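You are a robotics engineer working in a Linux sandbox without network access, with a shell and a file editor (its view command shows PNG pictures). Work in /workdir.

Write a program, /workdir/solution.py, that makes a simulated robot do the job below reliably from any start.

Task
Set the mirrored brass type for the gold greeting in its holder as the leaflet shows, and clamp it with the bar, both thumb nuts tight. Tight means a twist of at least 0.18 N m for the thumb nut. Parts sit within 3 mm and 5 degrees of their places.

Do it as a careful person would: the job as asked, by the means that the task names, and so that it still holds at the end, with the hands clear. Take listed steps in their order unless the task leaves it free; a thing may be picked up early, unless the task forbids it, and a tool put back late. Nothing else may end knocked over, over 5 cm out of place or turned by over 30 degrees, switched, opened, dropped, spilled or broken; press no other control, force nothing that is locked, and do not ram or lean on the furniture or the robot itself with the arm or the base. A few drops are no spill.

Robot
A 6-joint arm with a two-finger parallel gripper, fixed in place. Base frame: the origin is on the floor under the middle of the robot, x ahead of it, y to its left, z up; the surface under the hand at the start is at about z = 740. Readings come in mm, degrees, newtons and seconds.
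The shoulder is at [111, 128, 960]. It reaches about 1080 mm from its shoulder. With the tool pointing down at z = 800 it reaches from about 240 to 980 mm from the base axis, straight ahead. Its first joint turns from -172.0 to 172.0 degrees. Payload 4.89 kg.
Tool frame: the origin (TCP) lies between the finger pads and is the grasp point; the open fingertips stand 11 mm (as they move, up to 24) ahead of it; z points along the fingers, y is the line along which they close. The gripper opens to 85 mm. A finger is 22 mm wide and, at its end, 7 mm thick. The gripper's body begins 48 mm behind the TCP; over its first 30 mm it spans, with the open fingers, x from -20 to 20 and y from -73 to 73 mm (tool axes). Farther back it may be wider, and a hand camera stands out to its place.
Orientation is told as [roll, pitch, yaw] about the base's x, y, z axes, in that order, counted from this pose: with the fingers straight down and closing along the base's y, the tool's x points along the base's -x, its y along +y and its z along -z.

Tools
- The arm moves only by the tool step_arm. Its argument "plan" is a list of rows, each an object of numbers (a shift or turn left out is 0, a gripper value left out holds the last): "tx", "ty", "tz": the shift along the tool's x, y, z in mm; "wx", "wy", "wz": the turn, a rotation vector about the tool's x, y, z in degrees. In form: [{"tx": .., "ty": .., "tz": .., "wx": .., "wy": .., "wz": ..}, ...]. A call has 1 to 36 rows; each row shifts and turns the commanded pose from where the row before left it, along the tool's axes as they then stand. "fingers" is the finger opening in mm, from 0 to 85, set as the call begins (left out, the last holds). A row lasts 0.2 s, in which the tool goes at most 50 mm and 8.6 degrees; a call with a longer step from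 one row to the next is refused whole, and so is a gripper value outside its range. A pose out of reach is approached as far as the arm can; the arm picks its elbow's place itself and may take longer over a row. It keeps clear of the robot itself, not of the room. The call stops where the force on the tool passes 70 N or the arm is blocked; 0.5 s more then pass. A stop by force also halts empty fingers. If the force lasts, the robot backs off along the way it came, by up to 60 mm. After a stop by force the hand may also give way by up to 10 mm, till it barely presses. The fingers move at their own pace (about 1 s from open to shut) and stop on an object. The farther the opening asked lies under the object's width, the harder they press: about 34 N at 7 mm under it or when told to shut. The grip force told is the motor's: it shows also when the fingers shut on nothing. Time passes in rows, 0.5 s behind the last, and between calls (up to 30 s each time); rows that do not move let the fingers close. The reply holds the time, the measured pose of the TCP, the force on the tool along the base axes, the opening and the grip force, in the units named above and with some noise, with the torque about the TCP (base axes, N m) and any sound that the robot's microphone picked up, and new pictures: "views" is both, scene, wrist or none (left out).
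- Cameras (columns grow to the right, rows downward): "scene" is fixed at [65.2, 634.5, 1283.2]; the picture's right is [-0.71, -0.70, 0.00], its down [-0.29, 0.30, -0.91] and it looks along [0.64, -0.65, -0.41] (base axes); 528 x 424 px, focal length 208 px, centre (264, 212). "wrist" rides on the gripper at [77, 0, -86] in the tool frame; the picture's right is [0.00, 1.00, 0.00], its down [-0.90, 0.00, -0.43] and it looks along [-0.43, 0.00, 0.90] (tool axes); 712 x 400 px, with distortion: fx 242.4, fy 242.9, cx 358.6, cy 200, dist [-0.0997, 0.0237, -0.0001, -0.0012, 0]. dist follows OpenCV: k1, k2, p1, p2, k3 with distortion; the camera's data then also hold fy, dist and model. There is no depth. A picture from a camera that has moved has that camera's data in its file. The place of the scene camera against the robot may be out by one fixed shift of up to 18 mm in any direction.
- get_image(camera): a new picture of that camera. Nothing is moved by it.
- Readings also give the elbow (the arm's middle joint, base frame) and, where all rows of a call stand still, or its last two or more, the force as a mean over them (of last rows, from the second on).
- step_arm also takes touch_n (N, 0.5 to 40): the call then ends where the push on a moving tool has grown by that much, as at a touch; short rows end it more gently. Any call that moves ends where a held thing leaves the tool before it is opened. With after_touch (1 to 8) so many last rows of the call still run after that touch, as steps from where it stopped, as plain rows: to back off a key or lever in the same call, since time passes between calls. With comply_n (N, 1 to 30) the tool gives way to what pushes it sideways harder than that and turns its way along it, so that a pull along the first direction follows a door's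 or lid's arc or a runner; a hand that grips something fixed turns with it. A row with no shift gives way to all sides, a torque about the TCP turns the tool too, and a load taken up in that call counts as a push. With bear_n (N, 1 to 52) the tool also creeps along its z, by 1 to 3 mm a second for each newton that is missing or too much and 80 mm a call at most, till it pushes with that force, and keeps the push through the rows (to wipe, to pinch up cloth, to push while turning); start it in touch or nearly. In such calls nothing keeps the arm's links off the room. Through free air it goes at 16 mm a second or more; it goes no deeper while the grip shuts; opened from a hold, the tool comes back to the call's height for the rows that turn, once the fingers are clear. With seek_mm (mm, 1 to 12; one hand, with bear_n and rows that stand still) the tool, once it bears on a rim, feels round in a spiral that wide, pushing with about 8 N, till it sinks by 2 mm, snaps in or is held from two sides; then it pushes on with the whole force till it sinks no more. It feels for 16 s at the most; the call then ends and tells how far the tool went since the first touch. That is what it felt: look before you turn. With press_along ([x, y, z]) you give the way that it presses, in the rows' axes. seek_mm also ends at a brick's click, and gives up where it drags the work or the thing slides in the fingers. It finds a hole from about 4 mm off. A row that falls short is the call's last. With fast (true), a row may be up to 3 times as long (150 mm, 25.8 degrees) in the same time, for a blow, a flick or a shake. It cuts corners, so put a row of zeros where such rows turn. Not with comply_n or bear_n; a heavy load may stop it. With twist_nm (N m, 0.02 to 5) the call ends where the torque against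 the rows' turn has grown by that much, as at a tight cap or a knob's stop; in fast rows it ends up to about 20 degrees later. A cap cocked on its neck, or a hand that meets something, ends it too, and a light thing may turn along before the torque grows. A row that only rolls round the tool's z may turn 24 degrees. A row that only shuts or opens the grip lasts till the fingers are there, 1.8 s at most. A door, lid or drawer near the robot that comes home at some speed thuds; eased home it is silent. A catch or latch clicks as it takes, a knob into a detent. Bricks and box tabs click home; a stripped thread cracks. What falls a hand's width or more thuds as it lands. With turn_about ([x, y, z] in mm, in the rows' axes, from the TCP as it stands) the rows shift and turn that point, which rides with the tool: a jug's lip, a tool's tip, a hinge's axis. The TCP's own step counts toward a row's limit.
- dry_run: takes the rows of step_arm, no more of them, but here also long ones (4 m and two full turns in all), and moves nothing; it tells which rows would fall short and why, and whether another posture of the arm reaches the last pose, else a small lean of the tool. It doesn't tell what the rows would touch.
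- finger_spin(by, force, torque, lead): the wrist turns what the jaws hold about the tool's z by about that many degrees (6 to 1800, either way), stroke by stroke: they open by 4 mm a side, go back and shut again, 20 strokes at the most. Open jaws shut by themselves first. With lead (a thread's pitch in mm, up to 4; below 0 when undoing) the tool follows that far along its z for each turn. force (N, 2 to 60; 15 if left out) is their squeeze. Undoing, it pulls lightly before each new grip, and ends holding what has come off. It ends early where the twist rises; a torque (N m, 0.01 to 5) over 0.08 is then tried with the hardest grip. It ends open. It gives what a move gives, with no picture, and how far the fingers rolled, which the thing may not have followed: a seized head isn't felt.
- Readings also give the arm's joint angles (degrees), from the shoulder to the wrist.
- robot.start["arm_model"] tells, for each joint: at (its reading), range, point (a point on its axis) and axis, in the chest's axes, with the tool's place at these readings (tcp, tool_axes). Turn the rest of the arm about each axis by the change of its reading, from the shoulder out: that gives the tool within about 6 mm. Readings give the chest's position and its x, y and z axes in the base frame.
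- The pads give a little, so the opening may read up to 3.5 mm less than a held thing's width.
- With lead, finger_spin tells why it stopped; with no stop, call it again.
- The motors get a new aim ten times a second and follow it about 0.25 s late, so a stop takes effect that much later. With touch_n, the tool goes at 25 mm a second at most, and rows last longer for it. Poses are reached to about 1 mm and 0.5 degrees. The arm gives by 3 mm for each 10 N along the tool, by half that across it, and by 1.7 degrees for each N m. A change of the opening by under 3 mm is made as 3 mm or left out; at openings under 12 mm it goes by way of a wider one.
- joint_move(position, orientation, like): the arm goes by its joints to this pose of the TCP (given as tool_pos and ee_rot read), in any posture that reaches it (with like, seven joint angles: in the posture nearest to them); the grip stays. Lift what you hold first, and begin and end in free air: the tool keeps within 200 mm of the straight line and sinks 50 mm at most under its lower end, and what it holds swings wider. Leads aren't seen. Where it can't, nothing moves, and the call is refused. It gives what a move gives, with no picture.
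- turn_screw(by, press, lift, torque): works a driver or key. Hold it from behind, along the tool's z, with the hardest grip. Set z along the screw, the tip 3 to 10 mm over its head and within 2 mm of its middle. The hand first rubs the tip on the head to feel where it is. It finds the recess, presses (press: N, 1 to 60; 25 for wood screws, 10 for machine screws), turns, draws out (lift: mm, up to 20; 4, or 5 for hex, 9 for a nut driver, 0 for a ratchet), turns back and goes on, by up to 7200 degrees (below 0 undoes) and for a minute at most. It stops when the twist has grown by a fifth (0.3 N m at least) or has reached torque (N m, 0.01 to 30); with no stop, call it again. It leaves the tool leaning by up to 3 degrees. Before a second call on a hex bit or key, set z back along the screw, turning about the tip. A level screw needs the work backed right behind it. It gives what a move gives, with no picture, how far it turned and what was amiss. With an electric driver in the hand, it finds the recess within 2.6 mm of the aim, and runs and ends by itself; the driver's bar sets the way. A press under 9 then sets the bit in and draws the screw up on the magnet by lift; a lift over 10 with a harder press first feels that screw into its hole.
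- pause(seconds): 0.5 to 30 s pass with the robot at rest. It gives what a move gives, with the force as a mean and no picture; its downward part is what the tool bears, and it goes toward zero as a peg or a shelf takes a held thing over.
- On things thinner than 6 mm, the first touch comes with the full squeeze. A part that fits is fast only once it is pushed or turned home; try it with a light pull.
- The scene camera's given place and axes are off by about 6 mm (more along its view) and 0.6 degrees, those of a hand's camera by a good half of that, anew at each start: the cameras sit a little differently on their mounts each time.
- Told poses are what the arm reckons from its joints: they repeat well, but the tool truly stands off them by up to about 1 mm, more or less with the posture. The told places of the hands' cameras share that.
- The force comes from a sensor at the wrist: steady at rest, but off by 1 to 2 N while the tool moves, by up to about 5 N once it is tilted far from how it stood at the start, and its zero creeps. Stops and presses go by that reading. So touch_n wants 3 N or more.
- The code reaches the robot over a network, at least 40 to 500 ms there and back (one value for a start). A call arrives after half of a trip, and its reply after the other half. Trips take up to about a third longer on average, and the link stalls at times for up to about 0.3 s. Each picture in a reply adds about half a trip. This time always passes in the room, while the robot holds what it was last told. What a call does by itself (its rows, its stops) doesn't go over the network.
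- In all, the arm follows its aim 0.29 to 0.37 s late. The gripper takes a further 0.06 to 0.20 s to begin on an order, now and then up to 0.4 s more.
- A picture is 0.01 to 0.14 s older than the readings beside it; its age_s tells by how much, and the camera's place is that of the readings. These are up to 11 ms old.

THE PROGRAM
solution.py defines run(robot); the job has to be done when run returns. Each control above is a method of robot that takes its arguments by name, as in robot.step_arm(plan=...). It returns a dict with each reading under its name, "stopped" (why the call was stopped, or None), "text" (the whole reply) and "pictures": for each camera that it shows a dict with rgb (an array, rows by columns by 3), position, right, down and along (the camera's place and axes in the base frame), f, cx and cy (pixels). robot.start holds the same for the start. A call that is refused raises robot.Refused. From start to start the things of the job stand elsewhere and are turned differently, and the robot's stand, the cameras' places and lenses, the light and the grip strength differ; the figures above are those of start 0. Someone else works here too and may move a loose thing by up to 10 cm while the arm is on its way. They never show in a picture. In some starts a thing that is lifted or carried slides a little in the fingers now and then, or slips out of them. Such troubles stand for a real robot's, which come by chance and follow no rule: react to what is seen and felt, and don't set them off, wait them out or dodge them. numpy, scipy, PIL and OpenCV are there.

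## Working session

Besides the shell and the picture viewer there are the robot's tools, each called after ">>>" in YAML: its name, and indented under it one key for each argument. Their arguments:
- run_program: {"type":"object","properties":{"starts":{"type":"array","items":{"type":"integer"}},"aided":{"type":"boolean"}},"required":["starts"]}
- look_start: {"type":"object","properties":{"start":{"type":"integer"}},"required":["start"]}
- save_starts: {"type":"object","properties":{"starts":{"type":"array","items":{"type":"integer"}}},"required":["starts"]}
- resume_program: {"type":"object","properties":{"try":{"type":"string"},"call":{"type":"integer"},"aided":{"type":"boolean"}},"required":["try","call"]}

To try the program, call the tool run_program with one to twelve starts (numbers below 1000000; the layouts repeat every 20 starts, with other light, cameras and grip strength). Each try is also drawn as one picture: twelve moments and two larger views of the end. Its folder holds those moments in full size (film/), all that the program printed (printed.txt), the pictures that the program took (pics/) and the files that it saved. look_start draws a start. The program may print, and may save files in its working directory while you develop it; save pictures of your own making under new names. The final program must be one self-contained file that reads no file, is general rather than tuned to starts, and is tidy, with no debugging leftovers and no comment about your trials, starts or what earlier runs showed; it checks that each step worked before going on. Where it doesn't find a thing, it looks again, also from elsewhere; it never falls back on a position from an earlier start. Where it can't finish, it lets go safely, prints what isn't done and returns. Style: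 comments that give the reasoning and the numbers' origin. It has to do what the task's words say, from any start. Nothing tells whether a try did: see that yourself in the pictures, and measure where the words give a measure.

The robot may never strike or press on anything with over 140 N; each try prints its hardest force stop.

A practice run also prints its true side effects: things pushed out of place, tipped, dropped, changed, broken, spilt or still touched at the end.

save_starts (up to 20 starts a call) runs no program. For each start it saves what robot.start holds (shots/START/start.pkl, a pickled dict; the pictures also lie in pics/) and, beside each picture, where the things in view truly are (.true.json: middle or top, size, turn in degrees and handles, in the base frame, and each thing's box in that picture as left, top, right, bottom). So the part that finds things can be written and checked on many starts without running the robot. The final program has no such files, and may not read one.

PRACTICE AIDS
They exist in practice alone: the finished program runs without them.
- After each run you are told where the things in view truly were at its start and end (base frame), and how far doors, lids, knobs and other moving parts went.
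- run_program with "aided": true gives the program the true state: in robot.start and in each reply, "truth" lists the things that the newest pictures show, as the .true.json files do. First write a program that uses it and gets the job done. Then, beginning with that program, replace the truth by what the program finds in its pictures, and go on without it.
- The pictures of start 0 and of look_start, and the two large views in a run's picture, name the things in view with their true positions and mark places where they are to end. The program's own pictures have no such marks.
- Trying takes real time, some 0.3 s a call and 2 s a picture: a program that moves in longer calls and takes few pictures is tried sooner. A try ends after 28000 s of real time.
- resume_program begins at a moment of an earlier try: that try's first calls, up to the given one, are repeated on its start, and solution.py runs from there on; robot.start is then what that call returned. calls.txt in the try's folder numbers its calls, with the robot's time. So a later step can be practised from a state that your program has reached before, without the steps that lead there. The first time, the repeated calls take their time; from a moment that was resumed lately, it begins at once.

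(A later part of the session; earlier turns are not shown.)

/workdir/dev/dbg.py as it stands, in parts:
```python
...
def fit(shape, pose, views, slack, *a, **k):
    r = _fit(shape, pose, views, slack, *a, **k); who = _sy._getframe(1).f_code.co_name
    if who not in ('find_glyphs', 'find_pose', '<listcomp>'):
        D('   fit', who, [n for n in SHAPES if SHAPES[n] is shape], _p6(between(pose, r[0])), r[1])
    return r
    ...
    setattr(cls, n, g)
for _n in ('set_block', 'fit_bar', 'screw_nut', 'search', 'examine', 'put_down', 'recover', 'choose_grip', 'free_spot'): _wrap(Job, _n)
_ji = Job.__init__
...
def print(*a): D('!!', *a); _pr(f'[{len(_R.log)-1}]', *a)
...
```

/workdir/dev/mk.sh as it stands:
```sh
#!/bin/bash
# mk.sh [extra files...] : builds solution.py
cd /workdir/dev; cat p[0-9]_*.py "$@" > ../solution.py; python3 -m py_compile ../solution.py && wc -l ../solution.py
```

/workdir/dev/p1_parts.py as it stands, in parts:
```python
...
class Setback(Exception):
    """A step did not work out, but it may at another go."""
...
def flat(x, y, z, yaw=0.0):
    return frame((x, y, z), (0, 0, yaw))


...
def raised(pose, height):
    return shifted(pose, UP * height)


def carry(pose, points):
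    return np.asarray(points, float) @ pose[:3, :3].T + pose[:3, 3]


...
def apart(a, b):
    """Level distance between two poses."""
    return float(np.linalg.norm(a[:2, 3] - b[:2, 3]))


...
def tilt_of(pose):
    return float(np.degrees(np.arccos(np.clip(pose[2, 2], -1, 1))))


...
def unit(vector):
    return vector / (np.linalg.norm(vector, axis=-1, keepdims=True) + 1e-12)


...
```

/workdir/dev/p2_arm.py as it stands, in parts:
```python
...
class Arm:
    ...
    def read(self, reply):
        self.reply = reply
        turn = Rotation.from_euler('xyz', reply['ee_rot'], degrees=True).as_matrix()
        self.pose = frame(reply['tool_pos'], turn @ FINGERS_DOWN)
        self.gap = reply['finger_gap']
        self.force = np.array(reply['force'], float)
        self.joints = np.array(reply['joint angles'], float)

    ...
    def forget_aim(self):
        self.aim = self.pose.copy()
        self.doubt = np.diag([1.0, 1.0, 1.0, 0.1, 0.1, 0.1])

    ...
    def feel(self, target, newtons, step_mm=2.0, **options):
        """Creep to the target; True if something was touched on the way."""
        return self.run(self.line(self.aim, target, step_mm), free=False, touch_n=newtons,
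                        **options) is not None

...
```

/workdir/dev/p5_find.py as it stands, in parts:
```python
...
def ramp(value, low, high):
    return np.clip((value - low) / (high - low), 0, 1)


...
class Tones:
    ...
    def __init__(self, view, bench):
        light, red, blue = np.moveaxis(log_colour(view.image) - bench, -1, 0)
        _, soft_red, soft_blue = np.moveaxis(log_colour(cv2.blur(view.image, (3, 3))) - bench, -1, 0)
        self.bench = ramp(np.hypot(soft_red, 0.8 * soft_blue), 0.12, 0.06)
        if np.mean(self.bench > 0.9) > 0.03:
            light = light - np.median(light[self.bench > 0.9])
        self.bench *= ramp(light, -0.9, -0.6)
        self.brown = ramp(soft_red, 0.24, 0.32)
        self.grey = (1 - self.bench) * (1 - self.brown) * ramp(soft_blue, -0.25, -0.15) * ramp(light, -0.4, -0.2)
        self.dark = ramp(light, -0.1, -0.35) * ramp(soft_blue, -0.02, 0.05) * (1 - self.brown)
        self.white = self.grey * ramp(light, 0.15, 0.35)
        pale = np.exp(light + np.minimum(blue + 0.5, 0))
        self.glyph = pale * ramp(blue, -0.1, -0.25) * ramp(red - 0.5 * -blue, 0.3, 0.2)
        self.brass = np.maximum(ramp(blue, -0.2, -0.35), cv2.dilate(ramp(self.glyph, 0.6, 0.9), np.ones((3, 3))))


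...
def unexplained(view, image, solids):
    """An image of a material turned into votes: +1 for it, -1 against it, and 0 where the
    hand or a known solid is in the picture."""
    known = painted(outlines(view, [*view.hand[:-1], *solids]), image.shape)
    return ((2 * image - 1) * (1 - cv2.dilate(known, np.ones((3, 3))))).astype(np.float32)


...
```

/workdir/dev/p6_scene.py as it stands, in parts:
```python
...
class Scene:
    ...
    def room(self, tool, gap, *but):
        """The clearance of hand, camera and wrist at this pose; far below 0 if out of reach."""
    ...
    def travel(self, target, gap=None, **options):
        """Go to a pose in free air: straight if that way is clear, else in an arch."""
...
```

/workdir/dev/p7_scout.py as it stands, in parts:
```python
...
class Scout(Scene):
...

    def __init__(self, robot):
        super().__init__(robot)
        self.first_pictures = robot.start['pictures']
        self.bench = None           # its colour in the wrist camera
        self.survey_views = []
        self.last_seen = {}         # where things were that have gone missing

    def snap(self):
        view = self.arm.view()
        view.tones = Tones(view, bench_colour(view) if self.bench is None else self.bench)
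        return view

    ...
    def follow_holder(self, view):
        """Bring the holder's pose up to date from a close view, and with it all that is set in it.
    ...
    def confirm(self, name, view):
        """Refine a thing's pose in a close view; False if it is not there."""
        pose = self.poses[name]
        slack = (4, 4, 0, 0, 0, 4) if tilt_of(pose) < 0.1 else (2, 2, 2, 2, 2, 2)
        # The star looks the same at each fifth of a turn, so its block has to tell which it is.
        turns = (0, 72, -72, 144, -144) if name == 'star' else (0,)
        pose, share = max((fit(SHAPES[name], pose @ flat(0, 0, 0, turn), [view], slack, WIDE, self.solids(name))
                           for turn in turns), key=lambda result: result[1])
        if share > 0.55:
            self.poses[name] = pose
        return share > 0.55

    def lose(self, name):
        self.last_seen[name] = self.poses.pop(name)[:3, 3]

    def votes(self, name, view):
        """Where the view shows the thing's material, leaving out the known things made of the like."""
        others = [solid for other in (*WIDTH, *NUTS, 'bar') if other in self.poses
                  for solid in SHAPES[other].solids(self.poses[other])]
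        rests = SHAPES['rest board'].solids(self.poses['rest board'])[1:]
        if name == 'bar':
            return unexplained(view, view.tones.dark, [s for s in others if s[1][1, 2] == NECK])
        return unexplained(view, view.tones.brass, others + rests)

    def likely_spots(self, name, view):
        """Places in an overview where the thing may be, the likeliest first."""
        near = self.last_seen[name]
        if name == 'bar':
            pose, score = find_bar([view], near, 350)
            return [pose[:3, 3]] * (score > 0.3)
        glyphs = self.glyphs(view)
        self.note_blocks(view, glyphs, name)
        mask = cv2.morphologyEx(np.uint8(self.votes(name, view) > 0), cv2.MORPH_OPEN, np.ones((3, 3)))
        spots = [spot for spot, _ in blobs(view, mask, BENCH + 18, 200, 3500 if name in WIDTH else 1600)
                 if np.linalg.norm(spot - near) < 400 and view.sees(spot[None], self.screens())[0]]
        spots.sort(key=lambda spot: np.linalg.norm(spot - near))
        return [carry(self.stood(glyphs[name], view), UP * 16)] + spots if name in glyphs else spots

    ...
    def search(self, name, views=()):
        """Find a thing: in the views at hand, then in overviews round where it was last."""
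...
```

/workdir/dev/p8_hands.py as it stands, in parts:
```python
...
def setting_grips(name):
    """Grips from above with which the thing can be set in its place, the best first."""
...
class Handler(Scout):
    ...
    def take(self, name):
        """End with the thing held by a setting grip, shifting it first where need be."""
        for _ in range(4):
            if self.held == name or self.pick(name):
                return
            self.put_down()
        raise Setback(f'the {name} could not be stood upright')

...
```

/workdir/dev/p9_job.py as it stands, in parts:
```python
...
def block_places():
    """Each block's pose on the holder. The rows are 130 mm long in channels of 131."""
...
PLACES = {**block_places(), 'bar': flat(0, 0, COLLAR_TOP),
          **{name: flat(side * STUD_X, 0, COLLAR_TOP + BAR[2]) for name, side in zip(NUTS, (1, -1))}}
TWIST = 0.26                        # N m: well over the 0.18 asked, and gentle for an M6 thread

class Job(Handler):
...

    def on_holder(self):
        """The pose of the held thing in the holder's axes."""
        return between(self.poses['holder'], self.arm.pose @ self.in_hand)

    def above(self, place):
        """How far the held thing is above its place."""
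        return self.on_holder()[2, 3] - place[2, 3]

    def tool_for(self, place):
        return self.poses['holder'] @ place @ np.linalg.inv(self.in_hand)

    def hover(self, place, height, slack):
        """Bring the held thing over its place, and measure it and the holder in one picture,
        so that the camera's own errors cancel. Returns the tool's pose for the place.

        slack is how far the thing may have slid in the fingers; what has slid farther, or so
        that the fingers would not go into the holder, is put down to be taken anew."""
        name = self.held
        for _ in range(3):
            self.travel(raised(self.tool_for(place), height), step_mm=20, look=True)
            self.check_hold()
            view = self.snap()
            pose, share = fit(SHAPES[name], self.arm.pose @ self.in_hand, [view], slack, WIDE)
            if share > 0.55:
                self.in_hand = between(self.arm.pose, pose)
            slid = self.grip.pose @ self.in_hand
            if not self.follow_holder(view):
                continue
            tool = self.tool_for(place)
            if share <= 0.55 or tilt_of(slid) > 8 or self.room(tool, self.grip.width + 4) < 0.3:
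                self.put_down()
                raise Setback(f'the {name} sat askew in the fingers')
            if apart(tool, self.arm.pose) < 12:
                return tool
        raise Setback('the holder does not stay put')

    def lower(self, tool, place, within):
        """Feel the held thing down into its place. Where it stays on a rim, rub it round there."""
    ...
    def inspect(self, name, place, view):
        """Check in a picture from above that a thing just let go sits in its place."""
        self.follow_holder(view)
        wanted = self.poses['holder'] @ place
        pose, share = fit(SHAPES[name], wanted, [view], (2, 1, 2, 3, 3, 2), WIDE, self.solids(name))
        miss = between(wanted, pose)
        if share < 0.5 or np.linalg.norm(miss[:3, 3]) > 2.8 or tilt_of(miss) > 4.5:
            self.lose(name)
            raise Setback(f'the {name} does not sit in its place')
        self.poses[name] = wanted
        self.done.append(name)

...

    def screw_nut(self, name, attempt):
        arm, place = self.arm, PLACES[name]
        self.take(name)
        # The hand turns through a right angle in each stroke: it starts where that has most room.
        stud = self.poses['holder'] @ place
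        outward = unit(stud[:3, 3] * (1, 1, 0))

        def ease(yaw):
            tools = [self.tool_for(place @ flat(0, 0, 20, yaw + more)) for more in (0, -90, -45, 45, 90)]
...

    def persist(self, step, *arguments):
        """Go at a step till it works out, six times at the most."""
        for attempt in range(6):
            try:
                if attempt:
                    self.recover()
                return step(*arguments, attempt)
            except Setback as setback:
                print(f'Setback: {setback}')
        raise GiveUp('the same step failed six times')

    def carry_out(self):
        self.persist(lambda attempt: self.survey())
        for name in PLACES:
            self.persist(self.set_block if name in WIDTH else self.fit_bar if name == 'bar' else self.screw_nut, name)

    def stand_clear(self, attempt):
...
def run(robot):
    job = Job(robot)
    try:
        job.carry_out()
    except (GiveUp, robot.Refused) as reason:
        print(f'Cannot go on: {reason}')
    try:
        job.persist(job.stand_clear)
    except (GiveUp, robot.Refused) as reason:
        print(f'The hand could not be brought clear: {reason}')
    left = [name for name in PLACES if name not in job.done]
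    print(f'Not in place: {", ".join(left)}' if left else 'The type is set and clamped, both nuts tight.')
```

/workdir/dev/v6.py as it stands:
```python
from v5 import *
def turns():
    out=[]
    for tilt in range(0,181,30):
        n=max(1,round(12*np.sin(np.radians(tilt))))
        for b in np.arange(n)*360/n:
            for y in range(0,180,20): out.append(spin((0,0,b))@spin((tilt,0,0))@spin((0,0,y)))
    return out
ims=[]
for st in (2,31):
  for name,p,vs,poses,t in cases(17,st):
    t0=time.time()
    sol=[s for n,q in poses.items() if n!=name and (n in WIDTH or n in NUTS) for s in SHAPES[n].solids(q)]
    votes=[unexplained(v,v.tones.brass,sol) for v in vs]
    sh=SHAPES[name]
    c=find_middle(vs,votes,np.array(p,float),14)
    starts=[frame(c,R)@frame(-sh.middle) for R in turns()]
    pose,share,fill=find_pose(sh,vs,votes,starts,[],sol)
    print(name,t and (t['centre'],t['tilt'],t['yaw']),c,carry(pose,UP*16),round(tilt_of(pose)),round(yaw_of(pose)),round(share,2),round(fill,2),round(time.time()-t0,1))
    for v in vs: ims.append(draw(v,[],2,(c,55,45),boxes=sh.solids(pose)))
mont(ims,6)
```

View /tmp/m.png

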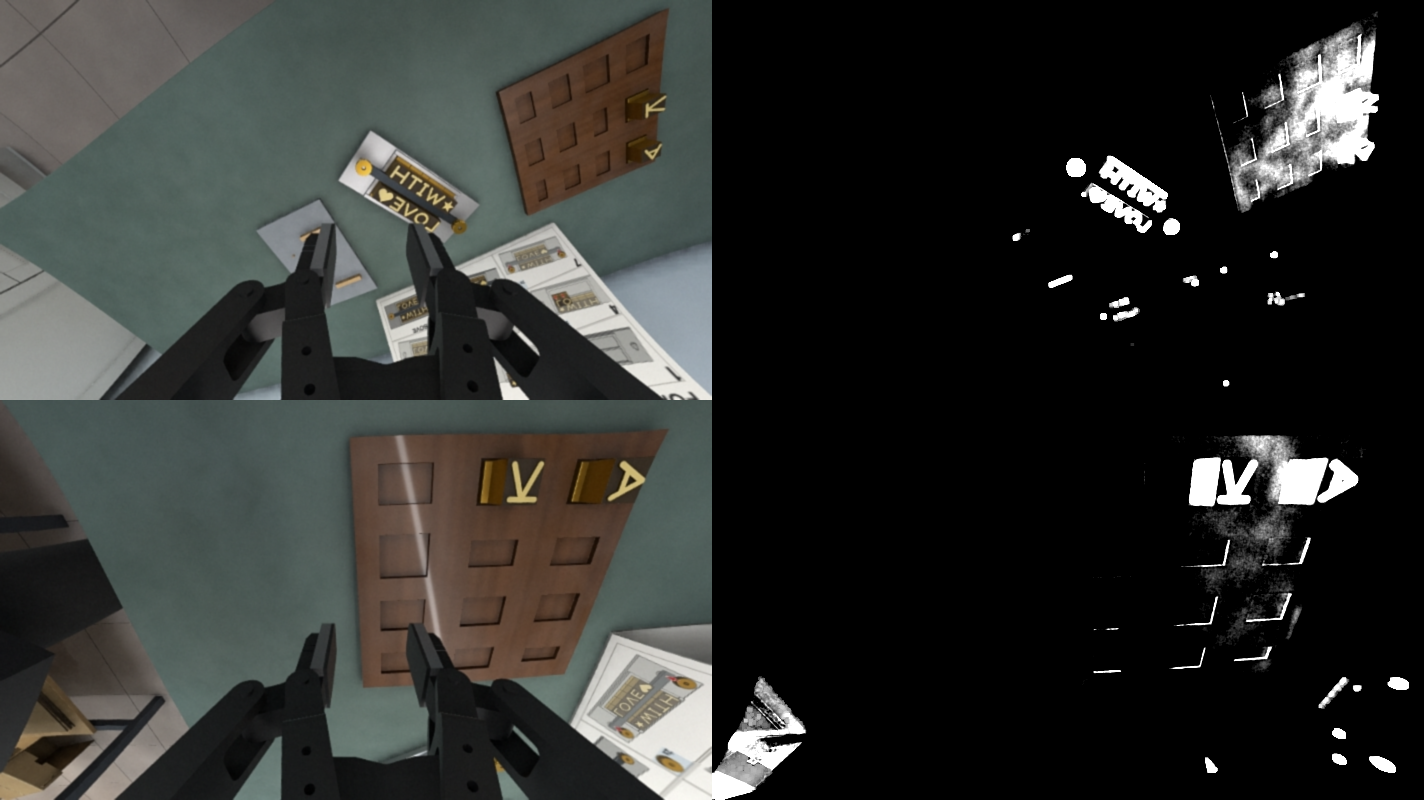

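```bash
cd /workdir/dev; python3 - <<'E'
s=open('p5_find.py').read()
s=s.replace("""        self.brass = np.maximum(ramp(blue, -0.2, -0.35), cv2.dilate(ramp(self.glyph, 0.6, 0.9), np.ones((3, 3))))
""","""        self.brass = np.maximum(ramp(blue, -0.2, -0.35) * ramp(blue + red, 0.1, -0.05),
                                cv2.dilate(ramp(self.glyph, 0.6, 0.9), np.ones((3, 3))))
""")
open('p5_find.py','w').write(s)
s=open('p7_scout.py').read()
old=s[s.index("        others = [solid for other in (*WIDTH"):s.index("    def likely_spots")]
new='''        if name == 'bar':
            return unexplained(view, view.tones.dark, self.solids('tray', 'holder', 'rest board', 'leaflet'))
        rests = SHAPES['rest board'].solids(self.poses['rest board'])[1:]
        return unexplained(view, view.tones.brass, self.solids('tray', 'holder', 'rest board', 'leaflet', 'bar') + rests)

'''
s=s.replace(old,new)
open('p7_scout.py','w').write(s)

s=open('p9_job.py').read()
old=s[s.index("    def screw_nut("):s.index("    def persist(")]
new='''    def nut_place(self, name):
        """A nut's place, turned so that the hand has the most room for its right-angle strokes."""
        place = PLACES[name]
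        outward = unit(carry(self.poses['holder'], place[:3, 3]) * (1, 1, 0))

        def ease(yaw):
            tools = [self.tool_for(place @ flat(0, 0, 20, yaw + more)) for more in (0, -90, -45, 45, 90)]
            return min(15, *(self.room(tool, 40, name) for tool in tools)) - 3 * outward @ tools[0][:3, 0]

        return place @ flat(0, 0, 0, max(range(0, 360, 20), key=ease))

    def reach_nut(self, name):
        """Put the open fingers round a nut that is on its stud. Returns its place and height over it."""
        self.in_hand = np.linalg.inv(setting_grips(name)[0].pose)
        place = self.nut_place(name)
        for _ in range(3):
            self.travel(raised(self.tool_for(place), 50), NUT_GAP, look=True)
            view = self.snap()
            if self.follow_holder(view):
                break
        wanted = self.poses['holder'] @ place
        pose, share = max((fit(SHAPES[name], raised(wanted, z), [view], (0.4, 0.4, 3, 0, 0, 0), solids=self.solids(name))
                           for z in (0, 5)), key=lambda result: result[1])
        if share < 0.5:
            self.lose(name)
            raise Setback(f'the {name} is not on its stud')
        height = max(0.0, pose[2, 3] - wanted[2, 3])
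        self.go(raised(self.tool_for(place), height + 14))
        if self.arm.feel(raised(self.tool_for(place), height), 6, 3) and self.above(place) > height + 2:
            raise Setback(f'the fingers met something on the way to the {name}')
        return place, height

    def spin_nut(self, turns):
        """Returns the turns made, and why it stopped early, if it did. The fingers end open."""
        self.arm.read(self.arm.robot.finger_spin(by=360.0 * turns, lead=PITCH, torque=TWIST, force=20))
        self.arm.forget_aim()
        return abs(self.arm.reply['fingers rolled']) / 360, self.arm.reply['stopped'] or ''

    def run_nut_down(self, name, attempt):
        """Screw a nut down till it all but touches. The bar lies on the type, so a nut
        tightened alone would lever its other end up."""
        if name not in self.poses and self.held != name:
            self.search(name)
        stud = self.poses['holder'] @ PLACES[name]
        if name in self.poses and apart(self.poses[name], stud) < 2.5 and tilt_of(self.poses[name]) < 8:
            place, height = self.reach_nut(name)
        else:
            self.take(name)
            place = self.nut_place(name)
            tool = self.hover(place, 35, (3, 3, 2, 3, 3, 0))
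            self.go(raised(tool, THREAD + 9))
            self.lower(raised(tool, THREAD - 2), place, THREAD + 1.8)
            height, self.held = THREAD, None
        self.poses[name] = self.poses['holder'] @ place
        stopped = ''
        while height > 0.5 and not stopped:
            # A call lasts a minute at most, which is nearly three turns.
            turns, stopped = self.spin_nut(min(2.85, (height - 0.3) / PITCH))
            height -= max(turns, 0.1) * PITCH
            # The arm may stick on steps as small as the lead, so it is set to the nut's height anew.
            self.go(raised(self.tool_for(place), height + 8), raised(self.tool_for(place), height), free=False)
        self.go(raised(self.arm.aim, 55), step_mm=15, look=True)
        self.inspect(name, place, self.snap())

    def tighten_nut(self, name, attempt):
        if name not in self.done:
            self.run_nut_down(name, attempt)
        place, _ = self.reach_nut(name)
        _, stopped = self.spin_nut(2)
        self.go(raised(self.arm.aim, 55), step_mm=15)
        if 'torque asked for' not in stopped:
            raise Setback(f'the {name} did not come tight: {stopped or "it still turns"}')
        self.tight.add(name)

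'''
s=s.replace(old,new)
s=s.replace("""TWIST = 0.26 ""","""THREAD = 6.0                        # a nut put on its stud rests this far above the bar
NUT_GAP = 38.0
TWIST = 0.26 """)
s=s.replace('''    def on_holder(self):''','''    def __init__(self, robot):
        super().__init__(robot)
        self.tight = set()

    def on_holder(self):''')
s=s.replace("""        for name in PLACES:
            self.persist(self.set_block if name in WIDTH else self.fit_bar if name == 'bar' else self.screw_nut, name)
""","""        for name in block_places():
            self.persist(self.set_block, name)
        self.persist(self.fit_bar, 'bar')
        for name in NUTS:
            self.persist(self.run_nut_down, name)
        # Each nut works on the other through the bar, so they are tightened in turn, twice.
        for name in NUTS[::-1] * 2:
            self.persist(self.tighten_nut, name)
""")
s=s.replace("""    left = [name for name in PLACES if name not in job.done]
    print(f'Not in place: {", ".join(left)}' if left else 'The type is set and clamped, both nuts tight.')""","""    left = [f'{name} not in place' for name in PLACES if name not in job.done]
    left += [f'{name} not tight' for name in NUTS if name not in job.tight]
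    print(f'Not done: {", ".join(left)}' if left else 'The type is set and clamped, both nuts tight.')""")
s=s.replace("""        if share < 0.5 or np.linalg.norm(miss[:3, 3]) > 2.8""","""        if share < 0.5 or np.linalg.norm(miss[:3, 3]) > 2.8""")
s=s.replace("""        pose, share = fit(SHAPES[name], wanted, [view], (2, 1, 2, 3, 3, 2), WIDE, self.solids(name))
""","""        # Between the dark faces of the type the bar's edges do not show.
        type_area = [(self.poses['holder'], box(2 * CHANNEL_END, 2 * CHANNEL_SIDE, (0, PLATE[2] + FACE)))]
        solids = self.solids(name) + type_area * (name == 'bar')
        pose, share = fit(SHAPES[name], wanted, [view], (2, 1, 2, 3, 3, 2), WIDE, solids)
""")
s=s.replace("""            if share > 0.55:
                self.in_hand""","""            if share > 0.4:
                self.in_hand""").replace("if share <= 0.55 or tilt_of(slid)","if share <= 0.4 or tilt_of(slid)")
open('p9_job.py','w').write(s)
s=open('p7_scout.py').read()
s=s.replace("""        self.last_seen[name] = self.poses.pop(name)[:3, 3]
""","""        self.last_seen[name] = self.poses.pop(name)[:3, 3]
        self.done = [other for other in self.done if other != name]
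""")
open('p7_scout.py','w').write(s)
E
sed -i "s/'screw_nut', 'search'/'run_nut_down', 'tighten_nut', 'search'/" dbg.py; python3 v6.py; ./mk.sh dbg.py
```

```text
T ([510.0, 468.0, 765.0], 90, -60.0) [508.88 468.35 770.  ] [510.12 467.21 764.13] 90 66 0.75 0.94 1.9
V ([462.0, 629.0, 768.0], 0, -134.0) [463.74 626.13 761.  ] [462.39 628.37 767.85] 0 -133 0.71 0.26 1.3
I ([688.0, 283.0, 763.0], 87, 165.0) [688.09 283.23 764.  ] [687.95 282.77 762.64] 86 163 0.66 0.96 1.4
H ([492.0, 220.0, 756.0], 0, -103.0) [491.26 222.32 749.  ] [492.14 220.48 755.61] 1 -102 0.83 0.37 1.6
O ([599.0, 478.0, 764.0], 26, -153.0) [596.04 484.77 761.  ] [599.27 477.47 763.67] 26 -153 0.87 0.48 1.1
heart ([505.0, 286.0, 755.0], 90, -106.0) [505.37 285.3  761.  ] [505.37 285.01 753.91] 90 -7 0.73 0.91 1.0
E ([713.0, 317.0, 769.0], 105, 76.0) [713.   318.07 773.  ] [713.17 316.88 769.59] 104 75 0.71 0.87 1.0
T ([558.0, -125.0, 765.0], 90, -84.0) [ 558.09 -122.07  770.  ] [ 558.27 -124.71  764.25] 90 -152 0.68 0.92 1.1
V ([627.0, 25.0, 768.0], 0, -177.0) [627.51  21.94 761.  ] [626.93  25.31 768.06] 1 -177 0.67 0.27 1.1
I ([667.0, -255.0, 765.0], 66, -128.0) [ 665.96 -256.17  767.  ] [ 667.27 -255.24  764.25] 66 -128 0.82 0.93 1.1
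H ([427.0, -185.0, 756.0], 0, -8.0) [ 426.58 -185.85  746.  ] [ 426.91 -185.07  755.71] 1 172 0.88 0.42 1.1
O ([630.0, -176.0, 764.0], 32, -177.0) [ 630.93 -166.35  767.  ] [ 630.56 -175.54  763.16] 32 -177 0.86 0.56 1.1
heart ([358.0, -188.0, 755.0], 90, -4.0) [ 357.75 -189.32  761.  ] [ 358.57 -188.    754.26] 88 171 0.66 0.91 1.0
E ([620.0, -250.0, 769.0], 105, 98.0) [ 629.15 -300.45  782.  ] [ 633.45 -302.91  776.15] 90 144 0.56 0.95 1.0
1835 ../solution.py
```

>>> run_program:
  starts: [6,7,0]

```text
start 6: the program ran to its end; ended at 1228 s after 314 calls; force stops 0; side effects: none; picture: runs/022_start6/film.png
truly, at the start (base frame, mm): type holder middle [683.0, -271.0, 760.0], turned 86.0 degrees; brass star block middle [504.0, -48.0, 763.0], turned -98.0 degrees; letter w block middle [521.0, 71.0, 763.0], turned -98.0 degrees; letter i block middle [666.0, -72.0, 763.0], turned -98.0 degrees; letter t block middle [585.0, -60.0, 763.0], turned -98.0 degrees; letter h block middle [674.0, -12.0, 763.0], turned -98.0 degrees; letter l block middle [602.0, 59.0, 763.0], turned -98.0 degrees; letter o block middle [593.0, -1.0, 763.0], turned -98.0 degrees; letter v block middle [530.0, 130.0, 763.0], turned -98.0 degrees; letter e block middle [683.0, 47.0, 763.0], turned -98.0 degrees; brass heart block middle [512.0, 11.0, 763.0], turned -98.0 degrees; clamp bar middle [610.0, -488.0, 764.0], turned 6.0 degrees; thumb nut middle [732.0, -566.0, 755.0], turned 136.0 degrees; letter k block middle [611.0, 118.0, 763.0], turned -98.0 degrees; type board middle [598.0, 29.0, 746.0], turned -98.0 degrees; letter a block middle [692.0, 106.0, 763.0], turned -98.0 degrees
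truly, at the end (base frame, mm): type holder middle [683.0, -271.0, 760.0], turned 86.0 degrees; brass star block middle [664.0, -216.0, 768.0], turned 86.0 degrees; letter w block middle [662.0, -247.0, 768.0], turned 86.0 degrees; letter i block middle [661.0, -272.0, 768.0], turned -94.0 degrees; letter t block middle [659.0, -292.0, 768.0], turned 86.0 degrees; letter h block middle [657.0, -319.0, 768.0], turned -94.0 degrees; letter l block middle [709.0, -217.0, 768.0], turned 86.0 degrees; letter o block middle [707.0, -242.0, 768.0], turned 86.0 degrees; letter v block middle [706.0, -270.0, 768.0], turned 86.0 degrees; letter e block middle [704.0, -295.0, 768.0], turned 86.0 degrees; brass heart block middle [702.0, -321.0, 768.0], turned 86.0 degrees; clamp bar middle [684.0, -271.0, 765.0], turned 86.0 degrees; thumb nut middle [690.0, -166.0, 776.0], turned 175.0 degrees; thumb nut middle [676.0, -375.0, 776.0], turned 19.0 degrees; leaflet middle [868.0, -254.0, 873.0], turned -92.0 degrees; type board middle [598.0, 29.0, 746.0], turned -98.0 degrees
[55] Setback: stopped in row 7: the held thing left the tool; the commanded pose is now the measured one
[148] Setback: the H sat askew in the fingers
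[168] Setback: there is no room to grip the L
[215] Setback: the V stops 4 mm above its place
[314] The type is set and clamped, both nuts tight.

start 7: the program ran to its end; ended at 1020 s after 257 calls; force stops 0; side effects: none; picture: runs/022_start7/film.png
truly, at the start (base frame, mm): type holder middle [613.0, -282.0, 760.0], turned 23.0 degrees; brass star block middle [485.0, -115.0, 763.0], turned -92.0 degrees; letter w block middle [489.0, 5.0, 763.0], turned -92.0 degrees; letter i block middle [649.0, -121.0, 763.0], turned -92.0 degrees; letter t block middle [567.0, -118.0, 763.0], turned -92.0 degrees; letter h block middle [651.0, -61.0, 763.0], turned -92.0 degrees; letter l block middle [735.0, -14.0, 750.0], turned -4.0 degrees; letter o block middle [569.0, -58.0, 763.0], turned -92.0 degrees; letter v block middle [491.0, 65.0, 763.0], turned -92.0 degrees; letter e block middle [653.0, -1.0, 763.0], turned -92.0 degrees; brass heart block middle [487.0, -55.0, 763.0], turned -92.0 degrees; clamp bar middle [626.0, -519.0, 764.0], turned -6.0 degrees; thumb nut middle [614.0, -605.0, 755.0], turned -45.0 degrees; thumb nut middle [556.0, -575.0, 755.0], turned -64.0 degrees; type board middle [570.0, -28.0, 746.0], turned -92.0 degrees; letter k block middle [573.0, 62.0, 763.0], turned -92.0 degrees
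truly, at the end (base frame, mm): type holder middle [613.0, -282.0, 760.0], turned 23.0 degrees; brass star block middle [654.0, -240.0, 768.0], turned 23.0 degrees; letter w block middle [626.0, -252.0, 768.0], turned 23.0 degrees; letter i block middle [602.0, -262.0, 768.0], turned 23.0 degrees; letter t block middle [583.0, -270.0, 768.0], turned 23.0 degrees; letter h block middle [558.0, -281.0, 768.0], turned 23.0 degrees; letter l block middle [673.0, -281.0, 768.0], turned 23.0 degrees; letter o block middle [650.0, -291.0, 768.0], turned 23.0 degrees; letter v block middle [624.0, -302.0, 768.0], turned 23.0 degrees; letter e block middle [601.0, -311.0, 768.0], turned 23.0 degrees; brass heart block middle [576.0, -321.0, 768.0], turned 23.0 degrees; clamp bar middle [614.0, -283.0, 765.0], turned 23.0 degrees; thumb nut middle [710.0, -241.0, 776.0], turned -66.0 degrees; thumb nut middle [516.0, -323.0, 776.0], turned -159.0 degrees; leaflet middle [872.0, -316.0, 873.0], turned -89.0 degrees; type board middle [570.0, -28.0, 746.0], turned -92.0 degrees
[257] The type is set and clamped, both nuts tight.

start 0: the program ran to its end; ended at 1109 s after 275 calls; force stops 0; side effects: none; picture: runs/022_start0/film.png
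truly, at the start (base frame, mm): type holder middle [686.0, 180.0, 760.0], turned 17.0 degrees; brass star block middle [510.0, 228.0, 756.0], turned -132.0 degrees; letter w block middle [441.0, 377.0, 763.0], turned -45.0 degrees; letter i block middle [434.0, 304.0, 756.0], turned 43.0 degrees; letter t block middle [583.0, 350.0, 763.0], turned -45.0 degrees; letter h block middle [599.0, 450.0, 763.0], turned -45.0 degrees; letter l block middle [499.0, 435.0, 763.0], turned -45.0 degrees; letter o block middle [541.0, 392.0, 763.0], turned -45.0 degrees; letter v block middle [398.0, 419.0, 763.0], turned -45.0 degrees; letter e block middle [556.0, 493.0, 763.0], turned -45.0 degrees; brass heart block middle [483.0, 334.0, 763.0], turned -45.0 degrees; clamp bar middle [874.0, 49.0, 764.0], turned 44.0 degrees; thumb nut middle [883.0, 135.0, 751.0], turned -102.0 degrees; thumb nut middle [1034.0, 71.0, 752.0], turned 170.0 degrees
truly, at the end (base frame, mm): type holder middle [686.0, 180.0, 760.0], turned 17.0 degrees; brass star block middle [731.0, 217.0, 768.0], turned 17.0 degrees; letter w block middle [702.0, 208.0, 768.0], turned 17.0 degrees; letter i block middle [677.0, 201.0, 768.0], turned 17.0 degrees; letter t block middle [658.0, 195.0, 768.0], turned 17.0 degrees; letter h block middle [631.0, 187.0, 768.0], turned 17.0 degrees; letter l block middle [746.0, 175.0, 768.0], turned 17.0 degrees; letter o block middle [722.0, 167.0, 768.0], turned 17.0 degrees; letter v block middle [695.0, 159.0, 768.0], turned 17.0 degrees; letter e block middle [671.0, 152.0, 768.0], turned 17.0 degrees; brass heart block middle [646.0, 145.0, 768.0], turned 17.0 degrees; clamp bar middle [687.0, 180.0, 765.0], turned 17.0 degrees; thumb nut middle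 [787.0, 211.0, 776.0], turned -74.0 degrees; leaflet middle [910.0, 398.0, 873.0], turned -45.0 degrees; clamp board middle [894.0, 28.0, 749.0], turned -46.0 degrees; type board middle [520.0, 414.0, 746.0], turned -45.0 degrees
[119] Setback: the O is not where it was
[219] Setback: the second nut is not in the fingers
[275] The type is set and clamped, both nuts tight.
```

```bash
cd /workdir/dev; cat > lg.py <<'E'
import sys,re,glob
# lg.py run start from to : part of a log
d=sorted(glob.glob(f'/workdir/runs/{int(sys.argv[1]):03d}_start{sys.argv[2]}'))[0]
L=open(d+'/log.txt').read().split('\n'); rs=[tuple(map(int,a.split('-'))) for a in sys.argv[3:]]
for l in L:
    m=re.match(r'\[(\d+)\]',l)
    if m and any(a<=int(m[1])<=b for a,b in rs): print(re.sub(' +',' ',l)[:150])
E
python3 lg.py 22 6 49-75 135-225 270-314
```

```text
[49] fit <genexpr> ['I'] [-0.5 -0.5 0. 0. 0. 1.2] 0.72
[55] STOP step_arm stopped in row 7: the held thing left the tool; the commanded pose is now the measured one 
[55] !! Setback: stopped in row 7: the held thing left the tool; the commanded pose is now the measured one
[55] recover t 184.90
[57] set_block I 1 t 187.90
[57] search I t 187.90
[58] examine I [ 651.8 -123.1 758. ] t 190.40
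[61] find_pose [ 656.4 -109.3 748. ] tilt 88.65 yaw 117.39 share 0.65 vote 0.9374369
[61] fit examine ['I'] [0.9 0.5 0. 0. 0. 0.6] 0.11
[61] spot [ 483.3 -240.9 740. ]
[61] grip [-26.4 0. 17.3] lean 11.41 44.00 False at [ 656.4 -109.3 748. ]
[62] fit <genexpr> ['I'] [ 0.9 0.3 -0.7 -0.3 0.6 -0. ] 0.65
[67] put_down t 219.90
[67] spot [ 483.3 -240.9 740. ]
[70] feel True [ 13.4 165.6 -4.7] yaw 79.94 F [ 0.3 -0.3 1.4] M [0.6 0.3 0. ] gap 28.10
[72] search I t 232.90
[73] examine I [ 482.4 -241.8 758. ] t 235.80
[136] fit follow_holder ['holder'] [ 0. -0.2 0.9 0. 0. -0. ] 0.82
[136] fit inspect ['T'] [ 0.4 -0.3 0.7 0.2 -0.2 0.2] 0.80
[136] set_block H 0 t 419.10
[136] grip [ 0. 0. 37.8] lean 0.00 44.00 True at [675.4 -12.6 747. ]
[137] fit <genexpr> ['H'] [-0.6 -0.3 0. 0. 0. -1. ] 0.75
[143] fit hover ['H'] [-0.2 -0. -1.9 0.1 -4.3 0.5] 0.23
[143] fit follow_holder ['holder'] [0. 0. 1.1 0. 0. 0. ] 0.77
[143] put_down t 441.40
[143] spot [ 483.1 -240.7 740. ]
[146] feel True [ 67.8 178.4 -3.8] yaw 63.68 F [-0.2 -0.2 -2. ] M [ 0.4 -0.4 0.1] gap 28.10
[148] !! Setback: the H sat askew in the fingers
[148] recover t 452.90
[150] set_block H 1 t 455.80
[150] search H t 455.80
[151] examine H [ 483.5 -241.8 756. ] t 458.00
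[154] find_pose [ 483.3 -241.5 740.5] tilt 0.31 yaw 150.55 share 0.94 vote 0.47697124
[154] fit examine ['H'] [0.1 0. 0. 0. 0. 0.1] 0.94
[154] grip [ 0. 0. 37.8] lean 0.00 44.00 True at [ 483.5 -241.4 740. ]
[156] fit <genexpr> ['H'] [-0.1 0.5 0. 0. 0. -0.5] 0.82
[162] fit hover ['H'] [-0.6 0.3 0.3 -0.1 0.2 0.1] 0.89
[162] fit follow_holder ['holder'] [0. 0.2 0.8 0. 0. 0. ] 0.75
[164] feel False [-2. -0.5 11.4] yaw 0.33 F [-0.1 0.1 -1.3] M [ 0. -0.4 0.1] gap 28.10
[165] feel True [-0.1 0.2 11.5] yaw 0.03 F [-1. 0. -1.8] M [0.2 0.1 0. ] gap 28.10
[166] feel True [0.2 0.1 0.5] yaw 0.03 F [ 0.3 -0.1 -2.8] M [-0. 0.8 0. ] gap 28.10
[168] fit follow_holder ['holder'] [ 0.3 -0.3 1. 0. 0. -0. ] 0.77
[168] fit inspect ['H'] [ 0.6 -0.2 0.8 -0.4 -0.5 0.1] 0.86
[168] set_block L 0 t 513.00
[168] spot [ 483.2 -240.4 740. ]
[168] !! Setback: there is no room to grip the L
[168] recover t 513.00
[170] set_block L 1 t 517.40
[170] search L t 517.40
[171] examine L [602.9 58.3 763. ] t 521.50
[174] find_pose [601.7 58.4 747.3] tilt 0.97 yaw -97.90 share 0.63 vote 0.29886314
[174] fit examine ['L'] [-0.2 0.2 0. 0. 0. 0.2] 0.64
[174] grip [-3. 0. 37.8] lean 0.00 44.00 True at [602.1 58.7 747. ]
[175] fit <genexpr> ['L'] [-0.5 0.3 0. 0. 0. -0.4] 0.74
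[181] fit hover ['L'] [-0.5 0.5 -0.2 0.1 -0.1 0.1] 0.93
[181] fit follow_holder ['holder'] [-0.5 -0. 1.1 0. 0. -0. ] 0.91
[183] feel False [-1.5 0.4 11.4] yaw 0.42 F [-0. 0.3 -1.7] M [-0.4 -0.3 0.1] gap 28.10
[184] feel True [-1.6 0.3 -0.2] yaw 0.42 F [0.5 0.3 0.2] M [0.7 0. 0.1] gap 28.10
[186] feel False [-0. 0.3 2.3] yaw 0.22 F [-4.4 2.1 -2.6] M [ 0.7 1. -0.9] gap 28.10
[187] feel True [-0. 0.2 2.4] yaw 0.12 F [-2.5 -0.2 -2. ] M [ 0.3 0.8 -0.6] gap 28.10
[189] fit follow_holder ['holder'] [-0.4 -0.3 0.7 0. 0. -0. ] 0.95
[189] fit inspect ['L'] [ 0.3 -0.4 0.1 -0.7 -0.1 0.2] 0.85
[189] set_block O 0 t 571.10
[189] grip [ 0. 0. 37.8] lean 0.00 44.00 True at [593.9 -1. 747. ]
[190] fit <genexpr> ['O'] [-0.4 -0.1 0. 0. 0. -2.9] 0.79
[196] fit hover ['O'] [-1. 0.2 0. 0.1 0.1 -0. ] 0.86
[196] fit follow_holder ['holder'] [ 0. 0.2 1. 0. 0. -0. ] 0.91
[198] feel False [-2. 0. 11.5] yaw 0.21 F [ 0.1 -0.4 -2.5] M [0.6 0.1 0.1] gap 28.10
[199] feel True [-2. 0.2 0.3] yaw 0.21 F [-0. 0.5 -1.4] M [-0.7 -0.1 0.1] gap 28.10
[201] feel True [0.4 0.2 2.9] yaw 0.21 F [-1.2 0.2 -2.2] M [ 0.1 0.7 -0.2] gap 28.10
[202] feel False [0.1 0.3 0.3] yaw 0.21 F [0.1 0.8 0.8] M [-0.7 0.4 0. ] gap 28.10
[204] fit follow_holder ['holder'] [-0. 0.2 0.8 0. 0. -0. ] 0.93
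[204] fit inspect ['O'] [ 0.4 -0.4 0.2 -0.8 -0.1 0.1] 0.88
[204] set_block V 0 t 610.20
[204] grip [ 0. 0. 37.8] lean 0.00 44.00 True at [529.5 129.8 747. ]
[205] fit <genexpr> ['V'] [-0.5 0.5 0. 0. 0. 0.5] 0.79
[211] fit hover ['V'] [-0.6 0.2 -0.1 0.1 -0. -0. ] 0.90
[211] fit follow_holder ['holder'] [-0.2 0. 0.9 0. 0. -0.1] 0.90
[213] feel False [-1.7 -0.2 12. ] yaw 0.05 F [ 0.2 -0.4 -1.2] M [0.6 0.2 0.2] gap 28.10
[214] feel True [-1.8 0.1 3.7] yaw 0.05 F [-0.4 0.2 -1.3] M [-0.6 -0.6 0.1] gap 28.10
[215] STOP step_arm stopped in row 6: it sank and bears again, or is held from two sides; the commanded pose is now the measured one 
[215] seek True [-0.6 0.6 3.9] yaw 0.45 F [-0. -0.8 1.1] M [1. 0.3 0.1] gap 28.10
[215] !! Setback: the V stops 4 mm above its place
[215] recover t 646.30
[217] set_block V 1 t 649.40
[218] fit hover ['V'] [ 0.3 0.1 -2.7 0.1 0.5 0.1] 0.89
[218] fit follow_holder ['holder'] [-0. -0.1 0.8 0. 0. 0.1] 0.88
[220] feel False [-2.1 0.1 11.6] yaw -0.05 F [-0.3 -0.2 -2.1] M [ 0.3 -0.6 0.1] gap 28.10
[221] feel True [-1.8 0.1 1. ] yaw -0.05 F [-0.3 0.3 -1.5] M [-0.5 -0.5 0.1] gap 28.10
[223] feel False [1. 0. 3.9] yaw 0.05 F [-2.7 -0.7 -2.6] M [0.6 1.2 0.6] gap 28.10
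[224] feel False [0.9 0.2 0.8] yaw 0.05 F [-2.9 -0.1 0.5] M [1.3 1.1 0.8] gap 28.10
[272] fit hover ['first nut'] [0.4 0.5 0.1 0.1 0.5 0. ] 0.87
[272] fit follow_holder ['holder'] [-0.1 -0.4 0.8 0. 0. 0. ] 0.97
[274] feel True [-0.3 -0.6 6.2] yaw 179.99 F [ 0. -0.5 0.4] M [ 0.3 -0.2 0. ] gap 26.00
[275] STOP finger_spin None 1026.00
[277] STOP finger_spin None 1026.00
[279] fit follow_holder ['holder'] [-0.1 0.3 1. 0. 0. 0. ] 0.99
[279] fit inspect ['first nut'] [-0. 0.1 1.2 0.8 0.3 -0. ] 0.77
[279] run_nut_down second nut 0 t 941.60
[279] grip [ 0. 0. 27.] lean 0.00 42.00 True at [ 732.3 -566.5 749. ]
[280] fit <genexpr> ['second nut'] [-0.1 0.2 0. 0. 0. -0.1] 0.85
[286] fit hover ['second nut'] [ 0.4 -0.5 0.1 1. 0.3 -0. ] 0.87
[286] fit follow_holder ['holder'] [-0.2 0. 0.5 0. 0. 0. ] 0.98
[288] feel True [-0.5 -0.4 6.3] yaw 179.97 F [ 0.4 -0.2 1.1] M [-0.2 0.4 0. ] gap 25.60
[289] STOP finger_spin None 1026.00
[291] STOP finger_spin None 1026.00
[293] fit follow_holder ['holder'] [-0. -0.1 0.4 0. 0. -0. ] 0.85
[293] fit inspect ['second nut'] [ 0.2 0.2 0.9 1. -1.2 -0. ] 0.81
[293] tighten_nut second nut 0 t 1112.50
[294] fit follow_holder ['holder'] [ 0.1 0.3 0.4 0. 0. -0. ] 0.98
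[294] fit <genexpr> ['second nut'] [0. 0. 1. 0. 0. 0.] 0.69
[294] fit <genexpr> ['second nut'] [-0.1 0. -3.6 0. 0. 0. ] 0.69
[297] STOP finger_spin the twist at the wrist rose to the torque asked for 179.00
[298] tighten_nut first nut 0 t 1148.80
[299] fit follow_holder ['holder'] [ 0.1 -0.5 0.7 0. 0. -0. ] 0.99
[299] fit <genexpr> ['first nut'] [-0. -0.1 1. 0. 0. 0. ] 0.82
[299] fit <genexpr> ['first nut'] [-0.2 -0.1 -3.6 0. 0. 0. ] 0.85
[302] STOP finger_spin the twist at the wrist rose to the torque asked for 103.00
[303] tighten_nut second nut 0 t 1178.20
[304] fit follow_holder ['holder'] [-0. 0.5 0.5 0. 0. 0. ] 0.94
[304] fit <genexpr> ['second nut'] [ 0. -0.1 0.6 0. 0. 0. ] 0.73
[304] fit <genexpr> ['second nut'] [-0.1 -0.1 -3.9 0. 0. 0. ] 0.73
[307] STOP finger_spin the twist at the wrist rose to the torque asked for 20.00
[308] tighten_nut first nut 0 t 1203.00
[309] fit follow_holder ['holder'] [-0. -0.5 0.9 0. 0. -0.1] 0.99
[309] fit <genexpr> ['first nut'] [ 0. -0.1 0.9 0. 0. 0. ] 0.81
[309] fit <genexpr> ['first nut'] [-0.1 -0.1 -3.7 0. 0. 0. ] 0.80
[312] STOP finger_spin the twist at the wrist rose to the torque asked for 0.00
[314] !! The type is set and clamped, both nuts tight.
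```

```bash
cd /workdir/dev; python3 lg.py 22 0 9-20 118-126 178-236;  echo; python3 lg.py 22 7 18-24 94-120
```

```text
[9] fit find_boards ['holder'] [-1.8 0.5 0. 0. 0. 0.2] 0.99
[9] fit find_boards ['rest board'] [-2.1 -1.4 0. 0. 0. 1.6] 0.93
[9] search bar t 31.90
[9] examine bar [874. 48. 764.] t 31.90
[12] find_pose [874. 48.5 758.7] tilt 0.28 yaw 43.65 share 0.98 vote 0.8374073
[12] fit examine ['bar'] [-0. 0. 0. 0. 0. 0.] 0.98
[12] search first nut t 51.90
[12] examine first nut [881.7 133.7 758. ] t 51.90
[15] find_pose [885. 133.2 745.2] tilt 20.39 yaw -154.31 share 0.83 vote 0.95433396
[15] fit examine ['first nut'] [ 0.8 -2. 0. 0. 0. 0. ] 0.54
[15] search second nut t 68.70
[15] examine second nut [1030.4 67.2 758. ] t 68.70
[18] find_pose [1031.8 67.7 747.8] tilt 34.38 yaw 120.08 share 0.81 vote 0.9630252
[18] fit examine ['second nut'] [0.2 0.7 0. 0. 0. 0. ] 0.33
[18] set_block star 0 t 86.20
[18] grip [-1. 0. 37.8] lean 0.00 44.00 True at [510.6 227.9 740. ]
[19] fit <genexpr> ['star'] [-0.5 -0.5 0. 0. 0. -0.5] 0.39
[19] fit <genexpr> ['star'] [-0.7 0.6 0. 0. 0. -0.1] 0.46
[19] fit <genexpr> ['star'] [ 0.1 -0.6 0. 0. 0. -0.8] 0.85
[19] fit <genexpr> ['star'] [ 0.2 0.8 0. 0. 0. -0. ] 0.39
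[19] fit <genexpr> ['star'] [ 0.7 0. 0. 0. 0. -0.3] 0.46
[19] grip [-1. 0. 37.8] lean 0.00 44.00 True at [510. 228.2 740. ]
[20] fit <genexpr> ['star'] [-0.3 0.4 0. 0. 0. 0.2] 0.77
[20] fit <genexpr> ['star'] [ 0. 0.5 0. 0. 0. -0. ] 0.42
[20] fit <genexpr> ['star'] [-0.5 -0.2 0. 0. 0. -0.3] 0.38
[20] fit <genexpr> ['star'] [0.6 0.1 0. 0. 0. 0.1] 0.46
[20] fit <genexpr> ['star'] [ 0.1 -0.4 0. 0. 0. -0.1] 0.46
[119] fit <genexpr> ['O'] [-0.7 -0.3 0. 0. 0. -5.2] 0.55
[119] !! Setback: the O is not where it was
[119] recover t 359.40
[121] set_block O 1 t 362.10
[121] search O t 362.10
[122] examine O [541.8 392.2 763. ] t 366.30
[125] find_pose [541.4 391.9 747.7] tilt 0.51 yaw -44.85 share 0.81 vote 0.5764668
[125] fit examine ['O'] [-0.1 0.1 0. 0. 0. 0.1] 0.80
[125] grip [ 0. 0. 37.8] lean 0.00 44.00 True at [541.4 392.1 747. ]
[126] fit <genexpr> ['O'] [-0.4 -0.3 0. 0. 0. -0.4] 0.81
[184] fit hover ['heart'] [-0.3 0.2 -0.1 0.1 0.3 -0. ] 0.82
[184] fit follow_holder ['holder'] [ 0. 0.1 -0.1 0. 0. 0.1] 0.82
[186] feel False [-2.8 -0.1 11.3] yaw -0.16 F [-0.9 -0. -1.5] M [-0.1 -1.4 0. ] gap 28.10
[187] feel False [ 0.4 -0. 11.2] yaw -0.16 F [-3.4 0.2 -1.3] M [ 0.9 -0.3 0.1] gap 28.10
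[188] feel True [0.4 0. 0.1] yaw -0.06 F [-4.3 1.1 -0.2] M [0.2 0. 0.3] gap 28.10
[190] fit follow_holder ['holder'] [-0. -0.2 -0.3 0. 0. -0. ] 0.86
[190] fit inspect ['heart'] [0.4 0.8 0.1 1.5 0.7 0.1] 0.81
[190] fit_bar bar 0 t 553.30
[190] grip [-80. 0. 25.9] lean 0.00 31.00 True at [874. 48.5 759. ]
[191] fit <genexpr> ['bar'] [ 0.2 0.5 0. 0. 0. -0. ] 0.91
[197] fit hover ['bar'] [-0.3 -0.1 0. -0. 0. -0.4] 0.44
[197] fit follow_holder ['holder'] [ 0.7 0. 0.7 0. 0. -0.1] 1.00
[199] feel True [ 0.3 -0.4 0.3] yaw -0.28 F [-1. -0.1 -0.8] M [-0.1 0.4 0.1] gap 14.80
[201] fit follow_holder ['holder'] [ 0.1 -0.3 0.2 0. 0. 0. ] 1.00
[201] fit inspect ['bar'] [-0.6 0. -0.2 -0. -0.5 -0.1] 0.96
[201] run_nut_down first nut 0 t 579.70
[201] grip [ 0. 0. 27.] lean 20.39 42.00 True at [885. 133.2 745.2]
[202] fit <genexpr> ['first nut'] [-0.2 0.1 0.5 0.8 0.3 0. ] 0.87
[208] fit hover ['first nut'] [ 0.1 -0.1 -0.1 1.6 0.9 0. ] 0.74
[208] fit follow_holder ['holder'] [-0.3 -0. 0.3 0. 0. -0.1] 1.00
[210] feel True [0.7 0.2 6.2] yaw -140.13 F [-0.9 -0.3 1.3] M [ 0.8 -1.1 -0.1] gap 25.20
[211] STOP finger_spin None 1026.00
[213] STOP finger_spin None 1026.00
[215] fit follow_holder ['holder'] [-0.2 -0.3 0.4 0. 0. 0. ] 0.99
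[215] fit inspect ['first nut'] [-0.2 0.1 0.8 0.5 1.5 0. ] 0.76
[215] run_nut_down second nut 0 t 745.20
[215] spot [ 726.3 -170.7 740. ]
[215] grip [ 3.6 20.3 24.3] lean 23.13 42.00 False at [1031.8 67.7 747.8]
[216] fit <genexpr> ['second nut'] [-0.1 -0.3 -0.3 -0.5 0. 0. ] 0.82
[219] STOP step_arm stopped in row 3: the held thing left the tool; the commanded pose is now the measured one 
[219] !! Setback: the second nut is not in the fingers
[219] recover t 761.30
[221] run_nut_down second nut 1 t 764.50
[221] search second nut t 764.50
[222] examine second nut [1049.7 78.1 758. ] t 770.10
[225] find_pose [1054.5 78.5 740.2] tilt 5.99 yaw 171.10 share 0.86 vote 0.9494247
[225] fit examine ['second nut'] [ 0.2 0. 0. 0. 0. -0. ] 0.81
[225] spot [ 726.3 -170.7 740. ]
[225] grip [ 7.7 2.8 29.5] lean 25.88 42.00 False at [1054.5 78.5 740.2]
[226] fit <genexpr> ['second nut'] [-0.4 -0.4 -0.4 -0.4 -0.8 -0. ] 0.88
[231] put_down t 800.30
[231] spot [ 726.3 -170.7 740. ]
[234] feel True [ 41.2 -346.2 -30.5] yaw 133.21 F [-2.3 -0. 1.4] M [-0.3 -3. 0.7] gap 25.70
[236] search second nut t 813.60

[18] find_pose [ 554.9 -576.1 750.3] tilt 0.88 yaw 172.50 share 0.96 vote 0.95481914
[18] fit examine ['second nut'] [ 0. 0.1 0. 0. 0. -0. ] 0.97
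[18] search L t 80.00
[18] examine L [731. -16.7 758. ] t 80.00
[21] find_pose [720. -13.8 750.7] tilt 89.08 yaw -152.34 share 0.81 vote 0.901703
[21] fit examine ['L'] [-0.7 0.1 0. 0. 0. 0. ] 0.10
[21] set_block star 0 t 94.50
[21] grip [-1. 0. 37.8] lean 0.00 44.00 True at [ 485.4 -116.3 747. ]
[22] fit <genexpr> ['star'] [-0.7 -0.3 0. 0. 0. -0.2] 0.74
[22] fit <genexpr> ['star'] [-0.5 0.6 0. 0. 0. 0.1] 0.49
[22] fit <genexpr> ['star'] [-0. -0.8 0. 0. 0. -0.2] 0.48
[22] fit <genexpr> ['star'] [ 0.4 0.7 0. 0. 0. -0.1] 0.52
[22] fit <genexpr> ['star'] [ 0.7 -0.2 0. 0. 0. 0.2] 0.53
[94] fit follow_holder ['holder'] [ 0. -0.3 -0.3 0. 0. -0.1] 0.77
[94] fit inspect ['H'] [ 0.5 -0.3 -0.1 -0.5 -0. 0.1] 0.91
[94] set_block L 0 t 286.30
[94] spot [ 342.5 -523.9 740. ]
[94] grip [19.5 -0. 16. ] lean 1.09 48.00 False at [720. -13.8 750.7]
[95] fit <genexpr> ['L'] [-0.6 0.5 -0. -0.5 -0.5 -0.2] 0.93
[100] put_down t 298.40
[100] spot [ 342.5 -523.9 740. ]
[103] feel True [-410.7 -98.1 -1.4] yaw -37.59 F [ 0.4 0.3 -0.5] M [-0.3 0.5 0.2] gap 32.00
[105] search L t 313.10
[106] examine L [ 342.9 -524.4 758. ] t 315.70
[109] find_pose [ 330.1 -531.6 750.4] tilt 88.51 yaw -141.78 share 0.87 vote 0.883125
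[109] fit examine ['L'] [ 2.1 -1.2 0. 0. 0. -0.8] 0.15
[109] spot [ 392.5 -393.9 740. ]
[109] grip [15.2 0. 34.8] lean 38.51 44.00 False at [ 330.1 -531.6 750.4]
[110] fit <genexpr> ['L'] [ 0.8 0.1 -0.1 0.3 -1.2 -0.2] 0.92
[115] put_down t 346.30
[115] spot [ 342.5 -523.9 740. ]
[118] feel True [-396.4 -94.9 -11.5] yaw 97.30 F [ 0.5 0.2 -2.1] M [-2.2 0.1 -0.1] gap 28.00
[120] search L t 359.60
```

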